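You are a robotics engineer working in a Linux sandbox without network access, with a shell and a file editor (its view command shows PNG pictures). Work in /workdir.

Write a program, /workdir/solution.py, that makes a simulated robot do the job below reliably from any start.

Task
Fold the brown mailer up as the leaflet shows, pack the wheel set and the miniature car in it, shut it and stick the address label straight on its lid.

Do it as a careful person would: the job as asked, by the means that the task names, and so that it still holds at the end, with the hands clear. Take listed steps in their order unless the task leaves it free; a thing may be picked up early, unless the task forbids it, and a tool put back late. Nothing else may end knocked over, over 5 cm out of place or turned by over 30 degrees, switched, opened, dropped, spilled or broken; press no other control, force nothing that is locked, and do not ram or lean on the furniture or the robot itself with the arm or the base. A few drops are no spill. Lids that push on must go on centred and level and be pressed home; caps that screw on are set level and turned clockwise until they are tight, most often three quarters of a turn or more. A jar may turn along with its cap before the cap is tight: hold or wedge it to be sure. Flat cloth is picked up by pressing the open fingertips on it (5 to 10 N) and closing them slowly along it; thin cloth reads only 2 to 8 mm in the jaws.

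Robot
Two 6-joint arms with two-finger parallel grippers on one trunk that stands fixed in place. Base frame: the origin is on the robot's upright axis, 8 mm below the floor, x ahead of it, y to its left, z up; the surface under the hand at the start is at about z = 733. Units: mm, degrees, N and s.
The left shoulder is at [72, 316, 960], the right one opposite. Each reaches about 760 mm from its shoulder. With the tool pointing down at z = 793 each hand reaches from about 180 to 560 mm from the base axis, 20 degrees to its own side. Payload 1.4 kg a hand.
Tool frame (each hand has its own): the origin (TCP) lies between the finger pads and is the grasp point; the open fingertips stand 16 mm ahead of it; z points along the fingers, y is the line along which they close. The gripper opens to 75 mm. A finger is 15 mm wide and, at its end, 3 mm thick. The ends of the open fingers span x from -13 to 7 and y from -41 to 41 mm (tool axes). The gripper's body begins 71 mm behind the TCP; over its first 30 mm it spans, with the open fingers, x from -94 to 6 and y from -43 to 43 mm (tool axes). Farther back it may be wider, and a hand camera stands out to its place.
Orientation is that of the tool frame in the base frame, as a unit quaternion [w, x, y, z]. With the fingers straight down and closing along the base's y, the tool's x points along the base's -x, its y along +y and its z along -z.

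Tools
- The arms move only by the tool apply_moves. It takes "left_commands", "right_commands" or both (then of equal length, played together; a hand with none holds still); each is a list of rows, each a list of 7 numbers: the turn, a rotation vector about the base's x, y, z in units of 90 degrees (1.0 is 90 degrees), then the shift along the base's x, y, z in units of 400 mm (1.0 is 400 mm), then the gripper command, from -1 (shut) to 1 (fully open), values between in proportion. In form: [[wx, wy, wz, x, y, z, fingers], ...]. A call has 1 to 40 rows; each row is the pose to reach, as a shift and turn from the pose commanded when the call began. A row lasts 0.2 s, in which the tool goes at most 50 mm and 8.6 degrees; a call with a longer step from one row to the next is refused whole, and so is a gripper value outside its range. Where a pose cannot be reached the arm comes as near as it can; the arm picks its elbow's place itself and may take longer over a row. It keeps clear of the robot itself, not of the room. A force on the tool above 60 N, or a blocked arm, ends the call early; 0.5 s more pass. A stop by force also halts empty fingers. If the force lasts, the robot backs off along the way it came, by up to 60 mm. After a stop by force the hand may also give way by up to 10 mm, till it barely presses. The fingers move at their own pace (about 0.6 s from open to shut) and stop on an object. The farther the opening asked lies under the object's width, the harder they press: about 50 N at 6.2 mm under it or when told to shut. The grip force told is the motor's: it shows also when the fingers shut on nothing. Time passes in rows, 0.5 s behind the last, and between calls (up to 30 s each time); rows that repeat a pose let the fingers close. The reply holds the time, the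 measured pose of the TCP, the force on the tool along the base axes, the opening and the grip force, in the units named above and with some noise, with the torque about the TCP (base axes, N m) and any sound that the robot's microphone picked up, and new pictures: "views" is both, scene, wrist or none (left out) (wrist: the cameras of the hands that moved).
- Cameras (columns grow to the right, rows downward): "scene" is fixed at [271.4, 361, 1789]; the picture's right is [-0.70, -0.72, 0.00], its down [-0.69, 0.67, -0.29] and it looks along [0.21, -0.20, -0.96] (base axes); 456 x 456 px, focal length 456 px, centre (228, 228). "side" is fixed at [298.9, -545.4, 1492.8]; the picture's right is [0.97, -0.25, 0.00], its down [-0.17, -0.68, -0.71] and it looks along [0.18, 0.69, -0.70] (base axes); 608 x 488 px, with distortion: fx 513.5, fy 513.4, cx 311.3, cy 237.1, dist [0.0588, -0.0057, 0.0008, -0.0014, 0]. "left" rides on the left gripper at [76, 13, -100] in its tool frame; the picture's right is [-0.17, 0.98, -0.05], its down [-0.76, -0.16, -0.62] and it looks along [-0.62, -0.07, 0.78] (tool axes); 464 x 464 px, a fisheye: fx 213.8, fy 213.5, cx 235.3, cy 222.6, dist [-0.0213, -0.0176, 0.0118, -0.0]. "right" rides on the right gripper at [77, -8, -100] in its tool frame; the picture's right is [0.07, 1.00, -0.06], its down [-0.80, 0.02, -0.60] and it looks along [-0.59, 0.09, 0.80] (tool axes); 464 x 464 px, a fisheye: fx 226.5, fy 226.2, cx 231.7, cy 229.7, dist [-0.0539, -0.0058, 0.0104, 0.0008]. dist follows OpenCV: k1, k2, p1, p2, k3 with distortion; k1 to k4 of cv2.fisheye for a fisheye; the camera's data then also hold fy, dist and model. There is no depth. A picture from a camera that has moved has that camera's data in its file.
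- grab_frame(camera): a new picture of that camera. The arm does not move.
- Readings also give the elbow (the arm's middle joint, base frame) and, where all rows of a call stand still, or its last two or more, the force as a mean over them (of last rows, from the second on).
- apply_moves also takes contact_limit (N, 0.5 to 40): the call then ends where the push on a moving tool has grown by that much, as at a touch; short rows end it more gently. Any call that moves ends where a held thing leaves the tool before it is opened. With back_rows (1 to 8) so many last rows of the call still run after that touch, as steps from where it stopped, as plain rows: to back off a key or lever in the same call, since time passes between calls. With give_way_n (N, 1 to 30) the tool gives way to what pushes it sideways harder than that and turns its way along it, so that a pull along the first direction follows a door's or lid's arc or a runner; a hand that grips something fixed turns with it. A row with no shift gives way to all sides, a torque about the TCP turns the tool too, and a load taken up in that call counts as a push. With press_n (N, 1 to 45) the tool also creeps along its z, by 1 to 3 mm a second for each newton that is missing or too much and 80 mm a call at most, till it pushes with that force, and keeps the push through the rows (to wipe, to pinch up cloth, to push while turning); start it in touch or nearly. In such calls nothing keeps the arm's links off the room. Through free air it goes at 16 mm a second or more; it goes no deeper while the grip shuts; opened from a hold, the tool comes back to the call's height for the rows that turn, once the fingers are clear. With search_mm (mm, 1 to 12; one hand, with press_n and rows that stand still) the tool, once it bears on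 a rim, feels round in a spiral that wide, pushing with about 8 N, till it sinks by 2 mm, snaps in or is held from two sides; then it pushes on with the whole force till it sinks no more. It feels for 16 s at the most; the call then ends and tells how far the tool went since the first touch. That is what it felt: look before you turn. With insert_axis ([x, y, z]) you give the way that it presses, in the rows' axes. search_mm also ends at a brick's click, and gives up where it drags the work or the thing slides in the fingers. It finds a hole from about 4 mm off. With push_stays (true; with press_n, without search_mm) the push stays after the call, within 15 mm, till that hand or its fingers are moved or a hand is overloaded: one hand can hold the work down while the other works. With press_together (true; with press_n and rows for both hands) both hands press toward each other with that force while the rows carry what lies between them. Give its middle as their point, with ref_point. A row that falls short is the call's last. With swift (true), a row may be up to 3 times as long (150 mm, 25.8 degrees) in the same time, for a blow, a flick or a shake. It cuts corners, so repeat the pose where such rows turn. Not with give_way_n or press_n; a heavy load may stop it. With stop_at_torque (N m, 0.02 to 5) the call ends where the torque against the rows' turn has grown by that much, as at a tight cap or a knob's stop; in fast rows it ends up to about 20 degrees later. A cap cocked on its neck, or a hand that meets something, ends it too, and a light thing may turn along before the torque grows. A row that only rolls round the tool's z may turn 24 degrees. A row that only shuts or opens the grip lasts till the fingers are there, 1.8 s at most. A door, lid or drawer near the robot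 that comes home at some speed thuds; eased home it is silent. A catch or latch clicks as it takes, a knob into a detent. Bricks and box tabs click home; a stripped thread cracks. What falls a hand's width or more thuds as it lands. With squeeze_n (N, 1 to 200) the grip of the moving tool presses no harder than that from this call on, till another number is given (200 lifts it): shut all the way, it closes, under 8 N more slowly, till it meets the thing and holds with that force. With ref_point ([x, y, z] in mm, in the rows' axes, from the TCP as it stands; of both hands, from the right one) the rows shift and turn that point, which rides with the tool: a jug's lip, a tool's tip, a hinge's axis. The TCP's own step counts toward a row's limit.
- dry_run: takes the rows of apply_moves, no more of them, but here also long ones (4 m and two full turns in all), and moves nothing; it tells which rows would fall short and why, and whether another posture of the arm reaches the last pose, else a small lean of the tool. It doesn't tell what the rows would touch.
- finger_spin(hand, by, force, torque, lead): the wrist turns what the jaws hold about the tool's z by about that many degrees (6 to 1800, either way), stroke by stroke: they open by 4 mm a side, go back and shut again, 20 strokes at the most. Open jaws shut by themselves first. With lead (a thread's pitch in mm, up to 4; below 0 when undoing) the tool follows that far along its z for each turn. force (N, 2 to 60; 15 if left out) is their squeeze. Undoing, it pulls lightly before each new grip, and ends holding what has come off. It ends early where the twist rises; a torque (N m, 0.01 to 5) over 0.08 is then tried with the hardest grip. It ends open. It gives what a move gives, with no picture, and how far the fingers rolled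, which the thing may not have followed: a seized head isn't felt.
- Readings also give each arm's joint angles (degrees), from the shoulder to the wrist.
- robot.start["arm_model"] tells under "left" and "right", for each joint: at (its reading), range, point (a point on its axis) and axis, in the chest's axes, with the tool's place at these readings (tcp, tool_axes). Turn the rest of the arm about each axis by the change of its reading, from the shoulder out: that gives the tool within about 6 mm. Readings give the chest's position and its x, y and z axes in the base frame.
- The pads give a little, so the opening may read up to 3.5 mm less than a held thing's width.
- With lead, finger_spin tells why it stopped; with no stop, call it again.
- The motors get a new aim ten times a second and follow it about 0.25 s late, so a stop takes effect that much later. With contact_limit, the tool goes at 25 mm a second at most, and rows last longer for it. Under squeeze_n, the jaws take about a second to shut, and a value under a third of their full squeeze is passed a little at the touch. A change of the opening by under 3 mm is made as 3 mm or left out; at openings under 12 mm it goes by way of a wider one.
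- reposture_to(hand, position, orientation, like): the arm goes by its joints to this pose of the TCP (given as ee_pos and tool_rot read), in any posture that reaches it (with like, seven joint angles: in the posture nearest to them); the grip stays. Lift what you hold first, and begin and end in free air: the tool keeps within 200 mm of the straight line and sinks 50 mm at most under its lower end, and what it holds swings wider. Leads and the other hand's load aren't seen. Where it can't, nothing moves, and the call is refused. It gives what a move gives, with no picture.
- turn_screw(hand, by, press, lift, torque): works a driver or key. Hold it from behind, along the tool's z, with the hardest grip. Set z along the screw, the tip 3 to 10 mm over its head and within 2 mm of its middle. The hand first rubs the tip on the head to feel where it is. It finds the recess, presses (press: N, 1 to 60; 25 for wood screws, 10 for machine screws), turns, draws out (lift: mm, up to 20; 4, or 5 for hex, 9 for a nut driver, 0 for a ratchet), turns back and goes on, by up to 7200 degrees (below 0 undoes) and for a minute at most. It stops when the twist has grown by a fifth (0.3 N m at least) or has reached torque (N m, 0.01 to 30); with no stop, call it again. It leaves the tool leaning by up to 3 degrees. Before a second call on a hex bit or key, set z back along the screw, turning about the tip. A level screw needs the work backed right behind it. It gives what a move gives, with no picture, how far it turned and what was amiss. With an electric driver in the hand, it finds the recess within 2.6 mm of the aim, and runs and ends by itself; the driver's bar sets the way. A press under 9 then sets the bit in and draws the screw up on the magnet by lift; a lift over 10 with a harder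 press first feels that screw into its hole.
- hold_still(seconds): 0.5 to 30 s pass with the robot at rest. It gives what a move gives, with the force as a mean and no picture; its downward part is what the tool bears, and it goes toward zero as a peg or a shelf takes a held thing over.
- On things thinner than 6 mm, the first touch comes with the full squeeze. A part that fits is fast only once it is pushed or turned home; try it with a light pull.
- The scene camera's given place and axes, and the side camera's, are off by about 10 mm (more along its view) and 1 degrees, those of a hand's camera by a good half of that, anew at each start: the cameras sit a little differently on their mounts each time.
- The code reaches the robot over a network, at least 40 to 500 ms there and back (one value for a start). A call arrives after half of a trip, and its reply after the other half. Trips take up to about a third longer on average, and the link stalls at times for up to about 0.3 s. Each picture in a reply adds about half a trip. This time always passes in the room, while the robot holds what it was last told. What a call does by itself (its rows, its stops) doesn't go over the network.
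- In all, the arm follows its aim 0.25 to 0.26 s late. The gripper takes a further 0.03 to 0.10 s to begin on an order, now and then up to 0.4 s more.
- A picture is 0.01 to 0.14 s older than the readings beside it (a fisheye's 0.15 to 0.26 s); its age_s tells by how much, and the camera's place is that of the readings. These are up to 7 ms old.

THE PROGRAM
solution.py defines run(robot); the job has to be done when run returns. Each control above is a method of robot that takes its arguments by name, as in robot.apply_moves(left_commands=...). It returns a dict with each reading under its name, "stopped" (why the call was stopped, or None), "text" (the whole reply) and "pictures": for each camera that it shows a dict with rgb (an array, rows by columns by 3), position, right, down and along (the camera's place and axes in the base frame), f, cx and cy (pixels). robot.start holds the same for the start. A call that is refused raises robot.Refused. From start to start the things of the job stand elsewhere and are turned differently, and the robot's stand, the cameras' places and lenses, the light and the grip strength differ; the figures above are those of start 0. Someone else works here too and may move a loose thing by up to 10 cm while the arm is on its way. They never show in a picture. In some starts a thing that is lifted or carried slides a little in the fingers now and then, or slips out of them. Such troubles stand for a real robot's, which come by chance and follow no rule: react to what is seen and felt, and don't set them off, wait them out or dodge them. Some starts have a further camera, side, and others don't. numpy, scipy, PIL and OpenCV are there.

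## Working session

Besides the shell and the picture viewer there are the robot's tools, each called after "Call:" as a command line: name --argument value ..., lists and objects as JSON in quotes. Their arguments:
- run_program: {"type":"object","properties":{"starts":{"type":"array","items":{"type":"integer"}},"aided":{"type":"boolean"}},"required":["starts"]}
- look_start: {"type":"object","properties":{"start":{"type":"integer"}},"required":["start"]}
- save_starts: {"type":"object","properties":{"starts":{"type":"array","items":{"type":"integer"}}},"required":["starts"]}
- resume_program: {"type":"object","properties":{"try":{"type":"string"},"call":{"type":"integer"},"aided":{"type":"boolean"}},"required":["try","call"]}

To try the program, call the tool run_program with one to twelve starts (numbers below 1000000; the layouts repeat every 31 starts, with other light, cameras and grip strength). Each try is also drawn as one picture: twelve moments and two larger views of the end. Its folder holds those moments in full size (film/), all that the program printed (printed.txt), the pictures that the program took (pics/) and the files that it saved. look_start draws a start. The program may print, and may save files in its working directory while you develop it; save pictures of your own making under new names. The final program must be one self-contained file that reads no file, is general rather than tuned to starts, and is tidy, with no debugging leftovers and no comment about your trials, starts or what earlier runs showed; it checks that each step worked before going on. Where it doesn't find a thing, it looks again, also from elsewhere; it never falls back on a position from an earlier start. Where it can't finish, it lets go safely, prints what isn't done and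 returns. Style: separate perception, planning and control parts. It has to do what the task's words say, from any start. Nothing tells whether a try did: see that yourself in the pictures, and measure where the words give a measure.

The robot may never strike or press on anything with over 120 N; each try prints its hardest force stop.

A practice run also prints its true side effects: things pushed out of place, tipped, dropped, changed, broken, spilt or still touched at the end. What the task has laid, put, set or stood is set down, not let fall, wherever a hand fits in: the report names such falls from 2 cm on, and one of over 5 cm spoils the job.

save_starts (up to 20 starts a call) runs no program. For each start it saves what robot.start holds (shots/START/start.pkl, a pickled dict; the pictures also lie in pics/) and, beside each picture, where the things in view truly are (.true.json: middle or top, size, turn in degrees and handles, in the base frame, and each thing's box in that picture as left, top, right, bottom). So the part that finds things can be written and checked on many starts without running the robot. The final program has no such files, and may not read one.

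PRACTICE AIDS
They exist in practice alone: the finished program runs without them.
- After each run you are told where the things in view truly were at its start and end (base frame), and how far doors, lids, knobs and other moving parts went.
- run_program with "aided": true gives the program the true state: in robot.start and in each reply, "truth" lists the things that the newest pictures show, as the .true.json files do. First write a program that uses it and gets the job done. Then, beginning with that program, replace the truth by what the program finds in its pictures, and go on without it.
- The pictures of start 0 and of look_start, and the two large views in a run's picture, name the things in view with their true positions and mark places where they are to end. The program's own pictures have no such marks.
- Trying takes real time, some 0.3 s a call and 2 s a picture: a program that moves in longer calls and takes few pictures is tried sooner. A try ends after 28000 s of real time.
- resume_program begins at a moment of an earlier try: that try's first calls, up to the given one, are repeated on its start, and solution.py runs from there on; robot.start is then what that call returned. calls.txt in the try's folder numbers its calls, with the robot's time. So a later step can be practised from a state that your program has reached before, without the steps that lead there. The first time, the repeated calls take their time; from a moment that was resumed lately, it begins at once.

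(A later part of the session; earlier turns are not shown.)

```bash
cd /workdir && wc -l src/*.py && cat mk.sh && cat o.sh && cat exp/g.py && cat src/70_job.py
```

```text
   121 src/10_geometry.py
   137 src/20_arm.py
   114 src/30_mailer.py
    38 src/35_things.py
    93 src/40_camera.py
   140 src/42_fit.py
   104 src/44_track.py
   121 src/46_site.py
    64 src/50_paths.py
   309 src/52_folds.py
   146 src/54_goods.py
   171 src/56_stations.py
   190 src/60_control.py
   609 src/70_job.py
    37 src/base0.py
    93 src/dev.py
    33 src/kin0.py
  2520 total
#!/bin/bash
cd /workdir; cat src/[0-9]*.py src/dev.py "$@" > solution.py; python3 tools/lint.py
#!/bin/bash
cd /workdir; n=${1:-$(ls -d runs/* | tail -1 | cut -c6-8)}; for d in runs/${n}*; do echo; echo "=== $d"; sed -e 's/^== checkpoint \(.*\) call \([0-9]*\).*/[\1 \2]/' -e '/^calibration/d' -e '/^blank/d' -e 's/File "solution.py", line [0-9]*, in //g' -e 's/  */ /g' -e 's/\[ /[/g' -e '/^#[0-9]* hardest press/d' -e 's/\[fold_/[/; s/\[roll_/[/' $d/out.txt | cut -c1-150 | tail -n ${2:-400} | awk '/^\[/{printf "%s",$0; p=1; next} {if(p)print ""; p=0; print}'; done

LONG={'B':'back','F':'front','lid':'lid','flap':'flap'}
for _n,_s in (('left','l'),('right','r')): LONG.update({_s+'be':_n+' back ear',_s+'fe':_n+' front ear',_s+'O':_n+' outer',_s+'T':_n+' top',_s+'I':_n+' inner',_s+'W':_n+' wing'})
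USE_TRUTH=False
class DevJob(Job):
    def __init__(s,robot):
        super().__init__(robot); s.ang={}; s.W=Pose(); s.tb=None; s.nfit=0; s.note()
    def note(s):
        T,a=truth_of(s.robot.moved); s.ang.update(a)
        if 'brown mailer' in T: s.tb=true_box(s.robot.moved); s.tilt=T['brown mailer'].get('tilt',0)
    def play(s,moves,frame=None):
        for m in moves:
            before=dict(s.ang); b=s.tb; super().play([m],frame); s.note(); H=s.arms[m.hand]; R=(frame or s.mailer.pose).R.T
            ch=' '.join('%s=%.0f'%(k,v) for k,v in s.ang.items() if abs(v-before.get(k,0))>=2); e=R@(H.tip.p-H.aim.p)
            if b and (s.tb.gap(b)[0]>6 or s.tb.gap(b)[1]>3 or s.tilt>2) and not (frame and frame.p[0]>100 and s.tb.gap(frame)[0]<12 and s.tilt<3): ch+=' moved%s t%d'%(difference(b,s.tb)[[0,1,5]].round().astype(int),s.tilt)
            t=truth_of(s.robot.moved)[0].get('address label')
            if t and s.verbose and frame and frame.p[2]>s.table_height+50: ch+=' label%s %.0f t%d'%((frame.inverse()@(s.W@t['centre'])).round().astype(int),t['yaw']+s.W.yaw-frame.yaw,t['tilt'])
            if (ch and s.verbose) or (abs(m.steps[-1].pose.p[0]+15)<.1 and m.steps[-1].push.any() and 40<m.steps[-1].grip<60) or 'moved' in ch or np.abs(e).max()>10: print('   #%d %s%s e%s F%s w%.0f'%(s.robot.n,m.hand[0],m.steps[-1].pose.p.round().astype(int),e.round().astype(int),(-R@H.force).round().astype(int),H.width),ch)
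    def calibrate(s,v,d):
        P=super().calibrate(v,d); s.note()
        if s.tb: s.W=s.mailer.pose@s.tb.inverse(); print('blank',s.mailer.pose.p,'%.0f'%s.mailer.pose.yaw,'off',(s.mailer.pose.p-s.tb.p),'%.1f'%s.W.yaw)
        if not s.table: s.dump('survey',P,s.mailer)
        return P
    def dump(s,name,P,*more):
        Q=[copy(p) for p in P]
        for p in Q: p.rgb=p.rgb.astype(np.uint8); p.tint=p.light=p.clear=None
        with open(name+'.pkl','wb') as f: _P(f).dump((Q,s.palettes,*more))
    def fit(s,P,expected,ranges):
        s.note(); f=super().fit(P,expected,ranges); true=s.tb and Mailer(s.W@s.tb,{LONG[k]:v for k,v in s.ang.items() if abs(v)>=1 or LONG[k] in expected.angles})
        if true: true.pose.p[2]=s.table_height
        s.dump('fit_%03d'%s.robot.n,P,expected,ranges,true)
        if not true: print(' #%d fit %.2f'%(s.robot.n,f.agreement),f.mailer.pose.p[:2],'%.0f'%f.mailer.pose.yaw,*['%s=%.0f'%(k,f.mailer.angles[n]) for k,n in LONG.items() if n in ranges]); return f
        d=difference(true.pose,f.mailer.pose)[[0,1,5]]; off={k:f.mailer.angles.get(n,0) for k,n in LONG.items() if n in ranges and abs(f.mailer.angles[n])>5 and abs(f.mailer.angles[n]-s.ang.get(k,0))>4 or k in truth_of(s.robot.moved)[1] and k[1:] not in 'TI' and abs(f.mailer.angles.get(n,0)-s.ang.get(k,0))>8}
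        off={k:v for k,v in off.items() if not (k=='flap' and (s.ang.get(k,0)<0 or s.ang.get('lid',0)>80) or k[1:] in('be','fe') and s.ang.get(k[0]+'O',0)>85)}
        if off or np.abs(d).max()>4 or f.agreement<(.6 if expected.angles else .5): print(' #%d fit %.2f'%(s.robot.n,f.agreement),d.round().astype(int),*['%s=%.0f(%.0f)'%(k,v,s.ang.get(k,0)) for k,v in off.items()])
        if USE_TRUTH: f=type('F',(),dict(mailer=Mailer(f.mailer.pose if np.abs(d).max()<3 or not expected.angles else true.pose,true.angles),good=True))
        return f
    def locate_good(s,name):
        g=super().locate_good(name); t=truth_of(s.robot.moved)[0].get(name)
        if t and (np.abs((g.pose.p-s.W@t['centre'])[:2]).max()>6 or abs(wrap(g.pose.yaw-t['yaw'],180))>5): print(' #%d'%s.robot.n,name[:5],g.pose.p[:2].round(),'%.0f'%g.pose.yaw,g.size[:2].round(),*(('err',(g.pose.p-s.W@t['centre'])[:2],'%.0f'%wrap(g.pose.yaw-t['yaw'],180)) if t else ()))
        return g
    def survey(s):
        super().survey(); t=s.table; print('table',t.pose.p,'%.0f'%t.pose.yaw,t.depth,'feeder',t.feeder.pose.p[:2],'%.0f'%t.feeder.pose.yaw,'stations',*['%d,%d,%.0f:%.0f'%(*p.p[:2],p.yaw,s.loads[n].cost(p,t)) for n,p in s.stations.items()])
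LAST=None
VERBOSE=''.split()
HOLDS=lambda: {**{k:v for k,v in globals().items() if k.startswith(('HOLD_','GRIP_')) and isinstance(v,list)},**HOLD_BY_FRONT_WALL}
@harness
def run(robot):
    name,J=restore(robot); J=J or DevJob(robot); names=[f.__name__ for f in Job.STEPS]
    if name: J.pinch=getattr(J,'pinch',None); J.hold=HOLDS().get(J.hold_name)
    if name=='survey' or name and 'closing' not in J.stations: J.plan()
    for n in names[names.index(name)+1 if name else 0:]:
        J.verbose=n in VERBOSE; J.do(getattr(type(J),n)); J.hold_name=next((k for k,v in HOLDS().items() if v is J.hold),None); checkpoint(robot,n,J)
        if n==LAST: return
    J.come_clear()


# =====================================================================================================
# The job: looking and moving
# =====================================================================================================

class Worker:
    """Knows the arms and what has been seen so far; looks at things and plays moves."""

    def __init__(self, robot):
        self.robot, self.arms = robot, Arms(robot)
        self.calibration, self.palettes = Calibration(), {}
        self.mailer, self.table, self.goods = None, None, {}
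        self.hold, self.pinch = None, None

    @property
    def table_height(self):
        return self.mailer.pose.p[2] if self.mailer else USUAL_TABLE_HEIGHT

    def play(self, moves, frame=None):
        for move in moves:
            self.arms.move({move.hand: [step.within(frame or self.mailer.pose) for step in move.steps]}, **move.options)
            if self.arms[move.hand].tip.gap(self.arms[move.hand].aim)[0] > 25:
                raise Mishap('the %s hand did not get to its place' % move.hand)

    def reserve(self, moves):
        return min(self.arms[move.hand].errors.reserves(self.mailer.pose @ step.pose).min() for move in moves for step in move.steps)

    def retire(self, *hands):
        self.arms.move({hand: [Step(resting(hand, self.table_height), 0)] for hand in hands}, FAST)

    def let_go(self, hand, height=95, grip=None):
        """Eases off, opens to the given width and rises to that height over the table."""
        pose = self.arms[hand].aim
        self.arms.move({hand: [pose, Step(pose, grip)]}, SLOW, rest=2 if grip else 0, squeeze_n=FULL_SQUEEZE)
        if pose.p[2] < self.table_height + height:
            self.arms.move({hand: [Pose((*pose.p[:2], self.table_height + height), pose.R)]}, BRISK)

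    def take_hold(self, moves):
        """Holds the mailer in this way, unless it is held so already."""
        if self.hold is not moves:
            self.release_hold()
            self.play(moves)
            self.hold = moves

    def release_hold(self, height=95):
        """A hand that presses rises to that height; one that grips opens and leaves the way it came."""
        hold, self.hold = self.hold, None
        if hold and any('squeeze_n' in move.options for move in hold):
            hand, way_in = hold[0].hand, hold[0].steps + hold[1].steps
            self.let_go(hand, 0, way_in[0].grip)
            self.play([Move(hand, way_in[::-1], BRISK)], self.arms[hand].aim @ way_in[-1].pose.inverse())
        elif hold:
            self.let_go(hold[0].hand, height)

    @staticmethod
    def tries(complaint, count=3):
        yield from range(count)
        raise Failure(complaint)

    @contextmanager
    def guarded(self):
        """After a mishap both hands come clear, so that the step can be looked at and tried again."""
        try:
            yield
        except Mishap as mishap:
            print('Backing off:', mishap)
            self.come_clear()

    def come_clear(self):
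        """Both hands stop pushing where they are, open, rise (over the lid, if they are near it) and retire."""
        holder = self.hold[0].hand if self.hold else RIGHT
        with suppress(Mishap):
            self.arms.move({hand: [self.arms[hand].tip] for hand in HANDS}, SLOW)
        for hand in (OTHER[holder], holder):
            with suppress(Mishap):
                if hand == holder:
                    self.release_hold(0)
            with suppress(Mishap):
                near_lid = self.mailer and self.mailer.angles.get('back', 0) > 30 and self.mailer.pose.gap(self.arms[hand].tip)[0] < 280
                has_label = hand == RIGHT and self.pinch
                self.let_go(hand, 250 if near_lid else 130, None if has_label else min(OPEN, self.arms[hand].width + 25))
        for hand in HANDS + HANDS[:1]:
            with suppress(Mishap):
                self.retire(hand)
                self.arms.settle(hand)

    def look(self, views):
        """Takes the hands to these poses and gives their pictures."""
        if any(self.arms[hand].in_doubt for hand in views):
            self.arms.move({hand: [pose] for hand, pose in views.items()}, FAST)
            for hand in views:
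                self.arms.settle(hand)
        reply = self.arms.move({hand: [Step(pose, 0)] for hand, pose in views.items()}, FAST, rest=2, views='wrist')
        return [self.picture(hand, reply) for hand in views]

    def picture(self, hand, reply=None):
        if not reply or hand not in reply['pictures']:
            reply = self.robot.grab_frame(camera=hand)
        return Picture(reply['pictures'][hand], self.arms[hand])

    def look_down_at(self, hand, target, distance, lean=15):
        homeward = unit((arm_foot(hand) - target)[:2])
        return self.look({hand: viewing(self.arms[hand].errors, target, distance, homeward, -lean * homeward)})[0]

    def inspect(self, hands, target, expected=None, spread=25):
        """Measures the mailer anew; the panels in `expected` have been bent to about these angles."""
        expected = expected or {}
        before = {name: int(self.mailer.angles.get(name, 0)) for name in expected}
        ranges = {name: (min(before[name], angle - spread), max(before[name], angle + spread)) for name, angle in expected.items()}
        leans = ((-18, 28), (4, 46)) if expected else ((-15, 28),)
        guess, fits = self.mailer.folded(expected), []
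        for attempt in self.tries('the mailer could not be made out', 4):
            pictures = []
            for ahead, aside in leans:
                pictures += self.look({hand: viewing(self.arms[hand].errors, guess.pose @ target, 210 + 20 * attempt, -X,
                                                     (ahead - 6 * attempt, (aside - 4 * attempt) * SIDE[hand])) for hand in hands})
            fits.append(self.fit(pictures, guess, ranges))
            best = max(fits, key=lambda fit: fit.agreement)
            if best.good and (best.agreement > 0.62 - 0.06 * attempt or not guess.angles):
                self.mailer = best.mailer
                return self.mailer.angles
            guess = Mailer(best.mailer.pose, guess.angles)

    def fit(self, pictures, expected, ranges):
        return MailerFit(pictures, self.palettes, self.table, expected, ranges)

    def sight_blank(self, picture):
        """A sighting of the flat blank, near where it is thought to be or else anywhere; None if it doesn't show."""
        for search in (False, True) if picture.hand in self.palettes else (True,):
            blank = search_blank(picture, self.table_height) if search else self.mailer
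            palette = self.palettes.get(picture.hand) or Palette(picture, blank)
            sighting = Sighting(picture, palette, blank)
            if sighting.good:
                self.palettes[picture.hand], self.mailer = palette, blank
                return sighting
        return None

    def find_blank(self):
        for hand, x, y in ((RIGHT, 440, 20), (LEFT, 460, 180), (RIGHT, 420, -160), (LEFT, 560, 60)):
            self.retire(OTHER[hand])
            if self.sight_blank(self.look_down_at(hand, vec(x, y, self.table_height), 300)):
                return
        raise Failure('the flat mailer was not found')

    def calibrate(self, views, distance):
        """Looks at the flat blank from many sides; this tells the errors of the arms and where it lies."""
        for _ in self.tries('the pictures of the flat mailer do not agree'):
            pictures, sightings = [], []
            for hand in (RIGHT, LEFT):
                self.retire(OTHER[hand])
                for view in calibration_views(self.arms[hand].errors, self.mailer, views, distance):
                    with self.guarded():
                        pictures += self.look({hand: view})
                        sightings.append(self.sight_blank(pictures[-1]))
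            shift = self.calibration.add(self.mailer.pose, [sighting for sighting in sightings if sighting])
            if shift:
                break
            self.find_blank()
        self.mailer = Mailer(self.calibration.places[-1])
        for hand in HANDS:
            self.arms[hand].recalibrate(self.calibration.errors[hand])
        for picture in pictures:
            picture.pose = picture.posture.camera_pose(self.calibration.errors[picture.hand])
        for thing in [self.table, self.table.feeder, *self.goods.values()] if self.table else ():
            thing.pose = shift @ thing.pose
        return pictures

    def locate_feeder(self, near):
        for attempt in self.tries('the label feeder was not found', 4):
            spot = near + ((0, 0, 0), (0, 0, 0), (80, -120, 0), (-60, -150, 0))[attempt]
            picture = self.look_down_at(RIGHT, spot + FEEDER_SIZE[2] * Z, 200 if attempt else 170)
            feeder, score = search_feeder([picture], self.palettes, spot, 260)
            if score > 0.45:
                return feeder

    def locate_label(self):
        for attempt in self.tries('there is no label on the feeder'):
            self.table.feeder = self.locate_feeder(self.table.feeder.pose.p)
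            guess = self.table.feeder.pose @ Pose(LABEL_ON_FEEDER)
< truncated lines 259-369 >
... goods that lie in the way, if there is a better place for them."""
        def room(good):
            return swept.query(good.footprint()[:, :2])[0].min()

        swept = self.swept(route)
        for _ in range(4):
            blocking = [name for name, good in self.goods.items() if room(good) < min(14, room(self.parked(name, swept)) - 8)]
            if not blocking:
                return
            name = min(blocking, key=lambda name: np.linalg.norm(self.goods[name].pose.p - arm_foot(LEFT)))
            self.retire(RIGHT)
            self.park(name, self.pick_up(name), swept)
            self.locate_good(name)

    def is_at(self, station, lenience):
        """Whether the mailer stands about as well as at a station."""
        load, goal = self.loads[station], self.stations[station]
        goal.p[2] = self.table_height
        return (np.all(self.mailer.pose.gap(goal) < vec(15, 4) * lenience)
                or load.cost(self.mailer.pose, self.table) < load.cost(goal, self.table) + 2 * lenience)

    def slide_blank(self):
        lenience = 1.0
        for _ in self.tries('the flat mailer could not be slid into place', 12):
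            if self.is_at('long walls', lenience):
                break
            lenience += 0.5 * self.is_at('long walls', 3)
            strokes = plan_strokes(self.mailer.pose, self.stations['long walls'], self.table)
            self.clear_the_way([pose for _, route in strokes for pose in route])
            with self.guarded():
                self.stroke(*strokes[0])
            self.inspect(HANDS, BALANCE_POINT)
        self.clear_the_way([self.mailer.pose])
        self.calibrate(WORKING_VIEWS, 210)

    def stroke(self, cage, route):
        """The fingertips feel for the table and then barely press on it, so that they slide freely."""
        def both(speed, *stops, **options):
            paths = {hand: [cage.step(hand, pose, felt[hand] + w, *more) for pose, w, *more in stops] for hand in HANDS}
            return self.arms.move(paths, speed, **options)

        def feel():
            return {hand: np.clip(self.arms[hand].tip.p[2] - self.table_height, -8, 6) for hand in HANDS}

        def strayed(pose):
            return np.any(self.mailer.pose.gap(pose) > vec(25, 12))

        self.inspect(HANDS, BALANCE_POINT)
        if strayed(route[0]):
            return
        pose, felt = self.mailer.pose, dict.fromkeys(HANDS, 0.0)
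        both(FAST, (pose, 100, 10), (pose, 30, 10))
        both(SLOW, (pose, 0, 10), (pose, -4, 10, 3), rest=2)
        felt = feel()
        both(CREEP, (pose, -4, 10), (pose, -4, 0), rest=1)
        for start in range(1, len(route), 5):
            poses, felt = route[start:start + 5], feel()
            reply, pose = both(SLOW, *[(pose, -4, 0) for pose in poses], rest=2, views='wrist'), poses[-1]
            fit = self.fit([self.picture(hand, reply) for hand in HANDS], Mailer(pose), {})
            self.mailer = fit.mailer if fit.good else Mailer(pose)
            if strayed(pose) or not fit.good:
                break
        both(SLOW, (pose, 2, 3), (pose, 20, 5))
        both(FAST, (pose, 120, 10))

    def prise_up(self, hand, panel, name, target, hold=None):
        for _ in self.tries('the %s could not be bent up' % name, 4):
            if self.mailer.angles.get(name, 0) > 8:
                return
            with self.guarded():
                if hold:
                    self.take_hold(hold)
                self.inspect([hand], target)
                self.play(prise(hand, panel))
            self.inspect([hand], target, {name: 16}, spread=16)

    def prise_edges(self):
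        for usual, panel, target in ((LEFT, 'flap', (0, 150, 0)), (RIGHT, 'front', (0, -40, 0))):
            hand = max((usual, OTHER[usual]), key=lambda hand: min(self.reserve(prise(hand, panel)), -3))
            self.retire(OTHER[hand])
            self.prise_up(hand, panel, panel, target)

    def fold_back_wall(self):
        self.play([beside_long_wall(LEFT)])
        for attempt in self.tries('the back wall does not stay up', 4):
            with self.guarded():
                if self.mailer.angles.get('back', 0) < 55:
                    self.take_hold(HOLD_FOR_LID)
                    self.inspect([LEFT], (0, 150, 0))
                    self.play(take_flap() + swing_lid())
                    self.release_hold(12)
                self.take_hold(HOLD_FOR_BACK_WALL)
                self.play(set_back_wall(1 + 0.3 * attempt))
                self.release_hold()
            angle = self.inspect(HANDS, (0, 50, 40), {'back': 88, 'lid': 0, 'flap': -10, 'left back ear': -25, 'right back ear': -25})['back']
            self.play([beside_long_wall(LEFT)])
            if angle > 85 - attempt:
                return

    def fold_front_wall(self):
        self.play([beside_long_wall(RIGHT)])
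        for attempt in self.tries('the front wall does not stay up', 4):
            with self.guarded():
                self.take_hold(HOLD_FOR_FRONT_WALL)
                self.play(set_front_wall(1 + 0.3 * attempt))
            if self.inspect([RIGHT], (0, -110, 20), {'front': 88, 'left front ear': -25, 'right front ear': -25})['front'] > 85 - attempt:
                return

    def bring_to(self, station, lenience=1.0):
        """Slides the box by its front wall; tells whether that was needed."""
        goal = self.stations[station]
        for attempt in self.tries('the mailer could not be moved into place', 5):
            if self.is_at(station, lenience + attempt / 3):
                return attempt > 0
            with self.guarded():
                self.release_hold()
                self.retire(RIGHT)
                if self.mailer.angles.get('flap', 0) > 30:
                    self.play([beside_end(LEFT)])
                self.take_hold(GRIP_FOR_TURNING)
                held = GRIP_FOR_TURNING[-1].steps[-1]
                self.arms.move({LEFT: [held.within(self.mailer.pose.toward(goal, k / 8)) for k in range(1, 9)]}, BRISK, rest=1)
                self.mailer = Mailer(goal, self.mailer.angles)
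                self.release_hold()
            self.inspect(HANDS, (0, 0, 30))

    def fold_ears(self, hand, hold):
        target = (60 * END[hand], 0, 20)
        self.prise_up(hand, 'inner', hand + ' inner', (100 * END[hand], 0, 10), hold)
        for _ in self.tries('the %s ears do not stay in' % hand):
            loose = [wall for wall in ('back', 'front') if self.mailer.angles['%s %s ear' % (hand, wall)] < 60]
            if not loose:
                return
            self.bring_to(hand, 3)
            with self.guarded():
                self.take_hold(hold)
                for wall in loose:
                    self.play(fold_ear(hand, wall))
            self.inspect([hand], target, {'%s %s ear' % (hand, wall): 95 for wall in loose}, spread=10)

    def fold_left_ears(self):
        self.bring_to(LEFT)
        self.play([beside_end(LEFT)])
        self.fold_ears(LEFT, HOLD_FOR_EARS)
        self.take_hold(HOLD_FOR_EARS)
        self.play(draw_walls_in(LEFT) + [beside_end(LEFT)])

    def roll_left_wall(self):
        self.lock_end_wall(LEFT, HOLD_FOR_ROLLING)

    def fold_right_ears(self):
        self.bring_to(RIGHT)
        self.release_hold()
        self.play([beside_end(RIGHT)])
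        self.fold_ears(RIGHT, HOLD_BY_LEFT_WALL)

    def roll_right_wall(self):
        self.lock_end_wall(RIGHT, HOLD_BY_LEFT_WALL)

    def lock_end_wall(self, hand, hold):
        panels = [hand + ' ' + panel for panel in ('outer', 'top', 'inner')]
        for _ in self.tries('the %s end wall does not lock' % hand, 4):
            if self.mailer.angles.get(panels[0], 0) > 80:
                return
            self.bring_to(hand, 3)
            self.arms.sounds = ''
            with self.guarded():
                self.take_hold(hold)
                self.inspect([hand], (100 * END[hand], 0, 10))
                self.play(roll_end_wall(hand, lying=self.mailer.angles.get(panels[0], 0) < 25))
                self.press_tabs_home(hand)
                self.play(leave_end_wall(hand))
            if 'click' in self.arms.sounds:
                self.mailer = self.mailer.folded(dict.fromkeys(panels + [hand + ' front ear', hand + ' back ear'], 90))
                self.inspect([hand], (70 * END[hand], 0, 20))
            else:
                self.inspect([hand], (100 * END[hand], 0, 20), dict(zip(panels, (52, 36, 68))), 20)

    def press_tabs_home(self, hand):
        for attempt, forces in enumerate(((30, 44), (36, 50), (50,))):
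            self.play((square_end_wall(hand) if attempt else []) + squeeze_end_wall(hand))
            if self.arms[hand].width < 2 * CARD:
                return
            for up in range(2, 15, 2):
                if self.arms[hand].width > 10.2:
                    self.play(ease_end_wall(hand, up))
            for force in forces:
                self.play(press_end_wall(hand, force))
            if 'click' in self.arms.sounds:
                return

    def pack(self):
        self.release_hold()
        self.bring_to('packing')
        self.retire(RIGHT)
        for _ in self.tries('the goods could not be packed', 8):
            self.inspect([LEFT], (-20, 0, 20))
            if self.bring_to('packing', 3):
                self.retire(RIGHT)
            picture, = self.look({LEFT: self.mailer.pose @ pointing((55, -15, 135), -X, (-10, -12))})
            seen = {name: find_inside(name, picture, self.palettes[LEFT], self.mailer) for name in PACKING_PLACES}
            outside = [name for name, u in seen.items() if u is None]
            self.play([beside_end(LEFT)])
            if not outside:
                return
            self.goods = {name: self.goods[name] for name in outside if name in self.goods}
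            usual = PACKING_PLACES[outside[0]]
            self.pack_good(outside[0], -usual if any(u and u * usual > 0 for u in seen.values()) else usual)

    def pack_good(self, name, u):
        grasp, box = self.pick_up(name), self.mailer.pose
        if grasp.lean < PACKING_LEAN:
            return self.park(name, grasp, self.swept())
        inside = packing_pose(u, grasp)
        with self.guarded():
            self.carry(grasp, [box @ pose for pose in way_into_box(box.inverse() @ grasp.pose, inside)], box @ inside)

    def crease_lid(self):
        """Bends the tuck flap and the wings about square to the upright lid."""
        bent = {'lid': 0, 'flap': int(self.mailer.angles['flap'])}
        for _ in self.tries('the flap and the wings do not stay bent', 8):
            angles = self.inspect(HANDS, (0, 0, 60), bent)
            slack = [hand for hand in HANDS if angles.get(hand + ' wing', 0) < 80]
            if angles['flap'] < 45:
                hand, moves, bent = LEFT, crease_flap(self.mailer.lid_lean, angles['flap']), {'lid': 0, 'flap': 65}
            elif slack:
                hand, moves, bent = slack[0], crease_wing(slack[0]), {'lid': 0, slack[0] + ' wing': 92}
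            else:
                return
            self.bring_to('packing', 3)
            with self.guarded():
                self.play([beside_end(hand), beside_end(OTHER[hand])])
                self.take_hold(HOLD_BY_FRONT_WALL[OTHER[hand]])
                self.play(moves)
                self.release_hold()

    def shut(self):
        """A lid that is ajar is pressed down again; one that has sprung half open is raised and tucked in anew."""
        for attempt in self.tries('the lid does not stay shut', 5):
            with self.guarded():
                if 25 < self.mailer.lid_lean < 70:
                    self.work_on_lid(raise_lid(self.mailer.lid_lean, self.mailer.angles['flap']))
                    self.crease_lid()
                if self.mailer.lid_lean < 70:
                    self.bring_to('closing')
                    self.work_on_lid(tuck_flap_in(self.mailer.lid_lean, self.mailer.angles['flap']) + press_lid())
                else:
                    self.work_on_lid([Move(LEFT, [Step(Pose((-15, -35, 130), OVER_LID), 56)], FAST)] + press_lid())
            self.inspect(HANDS, (0, 0, 40), {'lid': 90, 'flap': 90})
            if self.mailer.lid_lean > 87 - 3 * attempt:
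                return

    def work_on_lid(self, moves):
        self.play([beside_end(hand) for hand in HANDS])
        self.take_hold(HOLD_BY_RIGHT_RIM)
        self.play(moves)
        self.release_hold(130)

    def stick_label(self):
        """Holds the label square over the lid, lays it down and pins its far end."""
        for _ in self.tries('the label could not be taken from the feeder'):
            if not self.pinch:
                self.peel_label()
            self.inspect([LEFT], (0, 0, 40))
            place = self.mailer.pose @ LABEL_PLACE
            if self.square_label(place):
                return self.play(self.pinch.lay() + PIN_LABEL, place)
            self.pinch = None

    def peel_label(self):
        self.retire(LEFT)
        label = self.locate_label()
        pinch = plan_pinch(self.arms[RIGHT].errors, label, [self.mailer.pose @ LABEL_PLACE])
        self.play(pinch.peel(), label)
        self.pinch = pinch

    def square_label(self, place):
        """Tells whether the label is in the fingers."""
        for attempt in range(4):
            self.play(self.pinch.show(), place)
            seen = self.sight_label(self.pinch.shown)
            if not seen:
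                return attempt > 0
            if self.pinch.correct(seen) < 1:
                break
        return True

    def smooth_label(self):
        place, pinch, self.pinch = self.mailer.pose @ LABEL_PLACE, self.pinch, None
        self.play(pinch.leave() if pinch else [], place)
        self.let_go(LEFT)
        self.retire(RIGHT)
        self.play(SMOOTH_LABEL, place)
        seen = self.sight_label(Pose())
        if not seen or abs(seen.yaw) > 4:
            raise Failure('the label does not lie straight on the lid')

    STEPS = {survey: 'finding the things', slide_blank: 'laying the flat mailer out', prise_edges: 'lifting its edges',
             fold_back_wall: 'the back wall', fold_front_wall: 'the front wall', fold_left_ears: 'the left ears',
             roll_left_wall: 'the left end wall', fold_right_ears: 'the right ears', roll_right_wall: 'the right end wall',
             pack: 'packing the goods', crease_lid: 'bending the flap and the wings', shut: 'shutting the lid',
             stick_label: 'sticking the label on', smooth_label: 'smoothing the label down straight'}

    def do(self, step):
        for _ in self.tries('the arms were stopped again and again'):
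            with self.guarded():
                return step(self)


def run(robot):
    job = Job(robot)
    undone = dict(Job.STEPS)
    try:
        for step in Job.STEPS:
            job.do(step)
            del undone[step]
    except Failure as failure:
        print('Stopped: %s. Not done: %s.' % (failure, ', '.join(undone.values())))
    job.come_clear()
```

```bash
cd /workdir && sed -n 165,300p src/70_job.py
```

```text
        for thing in [self.table, self.table.feeder, *self.goods.values()] if self.table else ():
            thing.pose = shift @ thing.pose
        return pictures

    def locate_feeder(self, near):
        for attempt in self.tries('the label feeder was not found', 4):
            spot = near + ((0, 0, 0), (0, 0, 0), (80, -120, 0), (-60, -150, 0))[attempt]
            picture = self.look_down_at(RIGHT, spot + FEEDER_SIZE[2] * Z, 200 if attempt else 170)
            feeder, score = search_feeder([picture], self.palettes, spot, 260)
            if score > 0.45:
                return feeder

    def locate_label(self):
        for attempt in self.tries('there is no label on the feeder'):
            self.table.feeder = self.locate_feeder(self.table.feeder.pose.p)
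            guess = self.table.feeder.pose @ Pose(LABEL_ON_FEEDER)
            label, share = fit_label(self.look_down_at(RIGHT, guess.p, 90 + 30 * attempt, 0), guess)
            if share > 0.5:
                return label

    def sight_label(self, expected):
        """The label against its place on the lid, or None; seen from over the middle, a bend doesn't seem a skew."""
        for view in islice((view for view in LABEL_VIEWS if self.arms.can_reach(LEFT, self.mailer.pose @ view)), 3):
            picture, = self.look({LEFT: self.mailer.pose @ view})
            fit = self.fit([picture], self.mailer, {})
            place = (fit.mailer if fit.good else self.mailer).pose @ LABEL_PLACE
            label, share = fit_label(picture, place @ expected)
            print('label', difference(place @ expected, label), share)
            if share > 0.55:
                return place.inverse() @ label
        return None

    def locate_good(self, name):
        """Looks closely at where a good was last seen, and round the left of the table if it isn't there."""
        spots = [self.table.pose @ spot for spot in ((130, -150, 0), (360, -150, 0), (130, -400, 0), (360, -400, 0), (200, -600, 0))]
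        spots = ([self.goods[name].pose.p] if name in self.goods else []) + spots
        for _ in self.tries('the %s was not found' % name, len(spots)):
            spot = spots.pop(0)
            height = 280 if np.linalg.norm(spot - self.mailer.pose.p) < 240 and self.mailer.angles else 170
            good = find_good(name, self.look_down_at(LEFT, spot, height), self.palettes[LEFT], self.table, spot, 250)
            if good:
                self.goods[name] = good
                if np.linalg.norm(good.pose.p - spot) < 60:
                    return good
                spots.insert(0, good.pose.p)


# =====================================================================================================
# The job: its steps
# =====================================================================================================

class Job(Worker):
    def __init__(self, robot):
        super().__init__(robot)
        self.loads, self.stations = {}, {}

    def survey(self):
        self.find_blank()
        pictures = self.calibrate(FIRST_VIEWS, 250)
        pictures.append(self.look_down_at(LEFT, self.mailer.pose.p + (40, 300, 0), 260))
        feeder = self.locate_feeder(search_feeder(pictures, self.palettes, self.mailer.pose.p + (60, -350, 0), 320)[0].pose.p)
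        self.table = find_table(pictures, self.palettes, self.mailer, feeder)
        self.plan()
        for name in PACKING_PLACES:
            for picture in pictures[::-1]:
                good = find_good(name, picture, self.palettes[picture.hand], self.table, self.table.pose @ (230, -250, 0), 330)
                if good:
                    self.goods[name] = good
                    break
            else:
                self.locate_good(name)

    def plan(self):
        places = [level_pose(x, y, self.table_height, yaw) @ LABEL_PLACE for x, y, yaw in ((430, 80, FACING), (460, 140, FACING + 10))]
        self.loads = workloads(plan_pinch(self.arms[RIGHT].errors, self.table.feeder.pose @ Pose(LABEL_ON_FEEDER), places))
        self.stations = plan_stations(self.loads, self.table)

    def others(self, name):
        return [good for other, good in self.goods.items() if other != name]

    def pick_up(self, name):
        """Takes a good in the left hand and lifts it a little."""
        reserve = JOINT_RESERVE
        for _ in self.tries('the %s could not be picked up' % name, 6):
            good = self.locate_good(name)
            grasp = plan_grasp(self.arms[LEFT].errors, good, self.others(name), reserve)
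            with self.guarded():
                if not grasp:
                    self.play(rake(good), Pose())
                    continue
                self.play(take_good(grasp), Pose())
                if self.arms[LEFT].width > 0.5 * good.size[1]:
                    self.arms.move({LEFT: [grasp.pose.shifted(15 * Z)]}, SLOW, carrying=True)
                    return grasp
                self.let_go(LEFT, grip=grasp.opening)
            reserve += 1

    def carry(self, grasp, path, goal):
        """Carries the held good along a path and sets it down; where the way is barred, it is put back."""
        hand = self.arms[LEFT]
        try:
            self.play(lower_good(path, goal), Pose())
        except Mishap:
            if hand.width < 10:
                raise
            passed, goal = path[:np.argmin([hand.tip.gap(pose)[0] for pose in path])], grasp.pose
            aloft = Pose((*hand.tip.p[:2], self.table_height + 100), hand.tip.R)
            self.play(lower_good([aloft, *passed[::-1], goal.shifted(20 * Z)], goal), Pose())
        self.play(leave_good(goal, hand.width), Pose())

    def swept(self, route=()):
        """Where on the table the mailer or a hand will pass, or a good would be out of reach behind the lid."""
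        hulls = [self.stations[name] @ load.hull[load.hull[:, 2] < 35] for name, load in self.loads.items()]
        hulls += [pose @ (scale * FLAT_OUTLINE) for pose in route for scale in (1, 0.4)]
        return cKDTree(np.vstack(hulls + [self.stations['packing'] @ BEHIND_THE_LID])[:, :2])

    def parked(self, name, swept, grasp=None):
        return plan_parking(self.arms[LEFT].errors, self.goods[name], self.others(name), swept, self.table, grasp)

    def park(self, name, grasp, swept):
        parked = self.parked(name, swept, grasp)
        with self.guarded():
            self.carry(grasp, [pose.shifted(28 * Z) for pose in (grasp.pose, parked.pose @ grasp.hold)], parked.pose @ grasp.hold)
            self.goods[name] = parked

    def clear_the_way(self, route):
        """Sets aside the goods that lie in the way, if there is a better place for them."""
        def room(good):
            return swept.query(good.footprint()[:, :2])[0].min()

        swept = self.swept(route)
        for _ in range(4):
            blocking = [name for name, good in self.goods.items() if room(good) < min(14, room(self.parked(name, swept)) - 8)]
            if not blocking:
                return
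            name = min(blocking, key=lambda name: np.linalg.norm(self.goods[name].pose.p - arm_foot(LEFT)))
```

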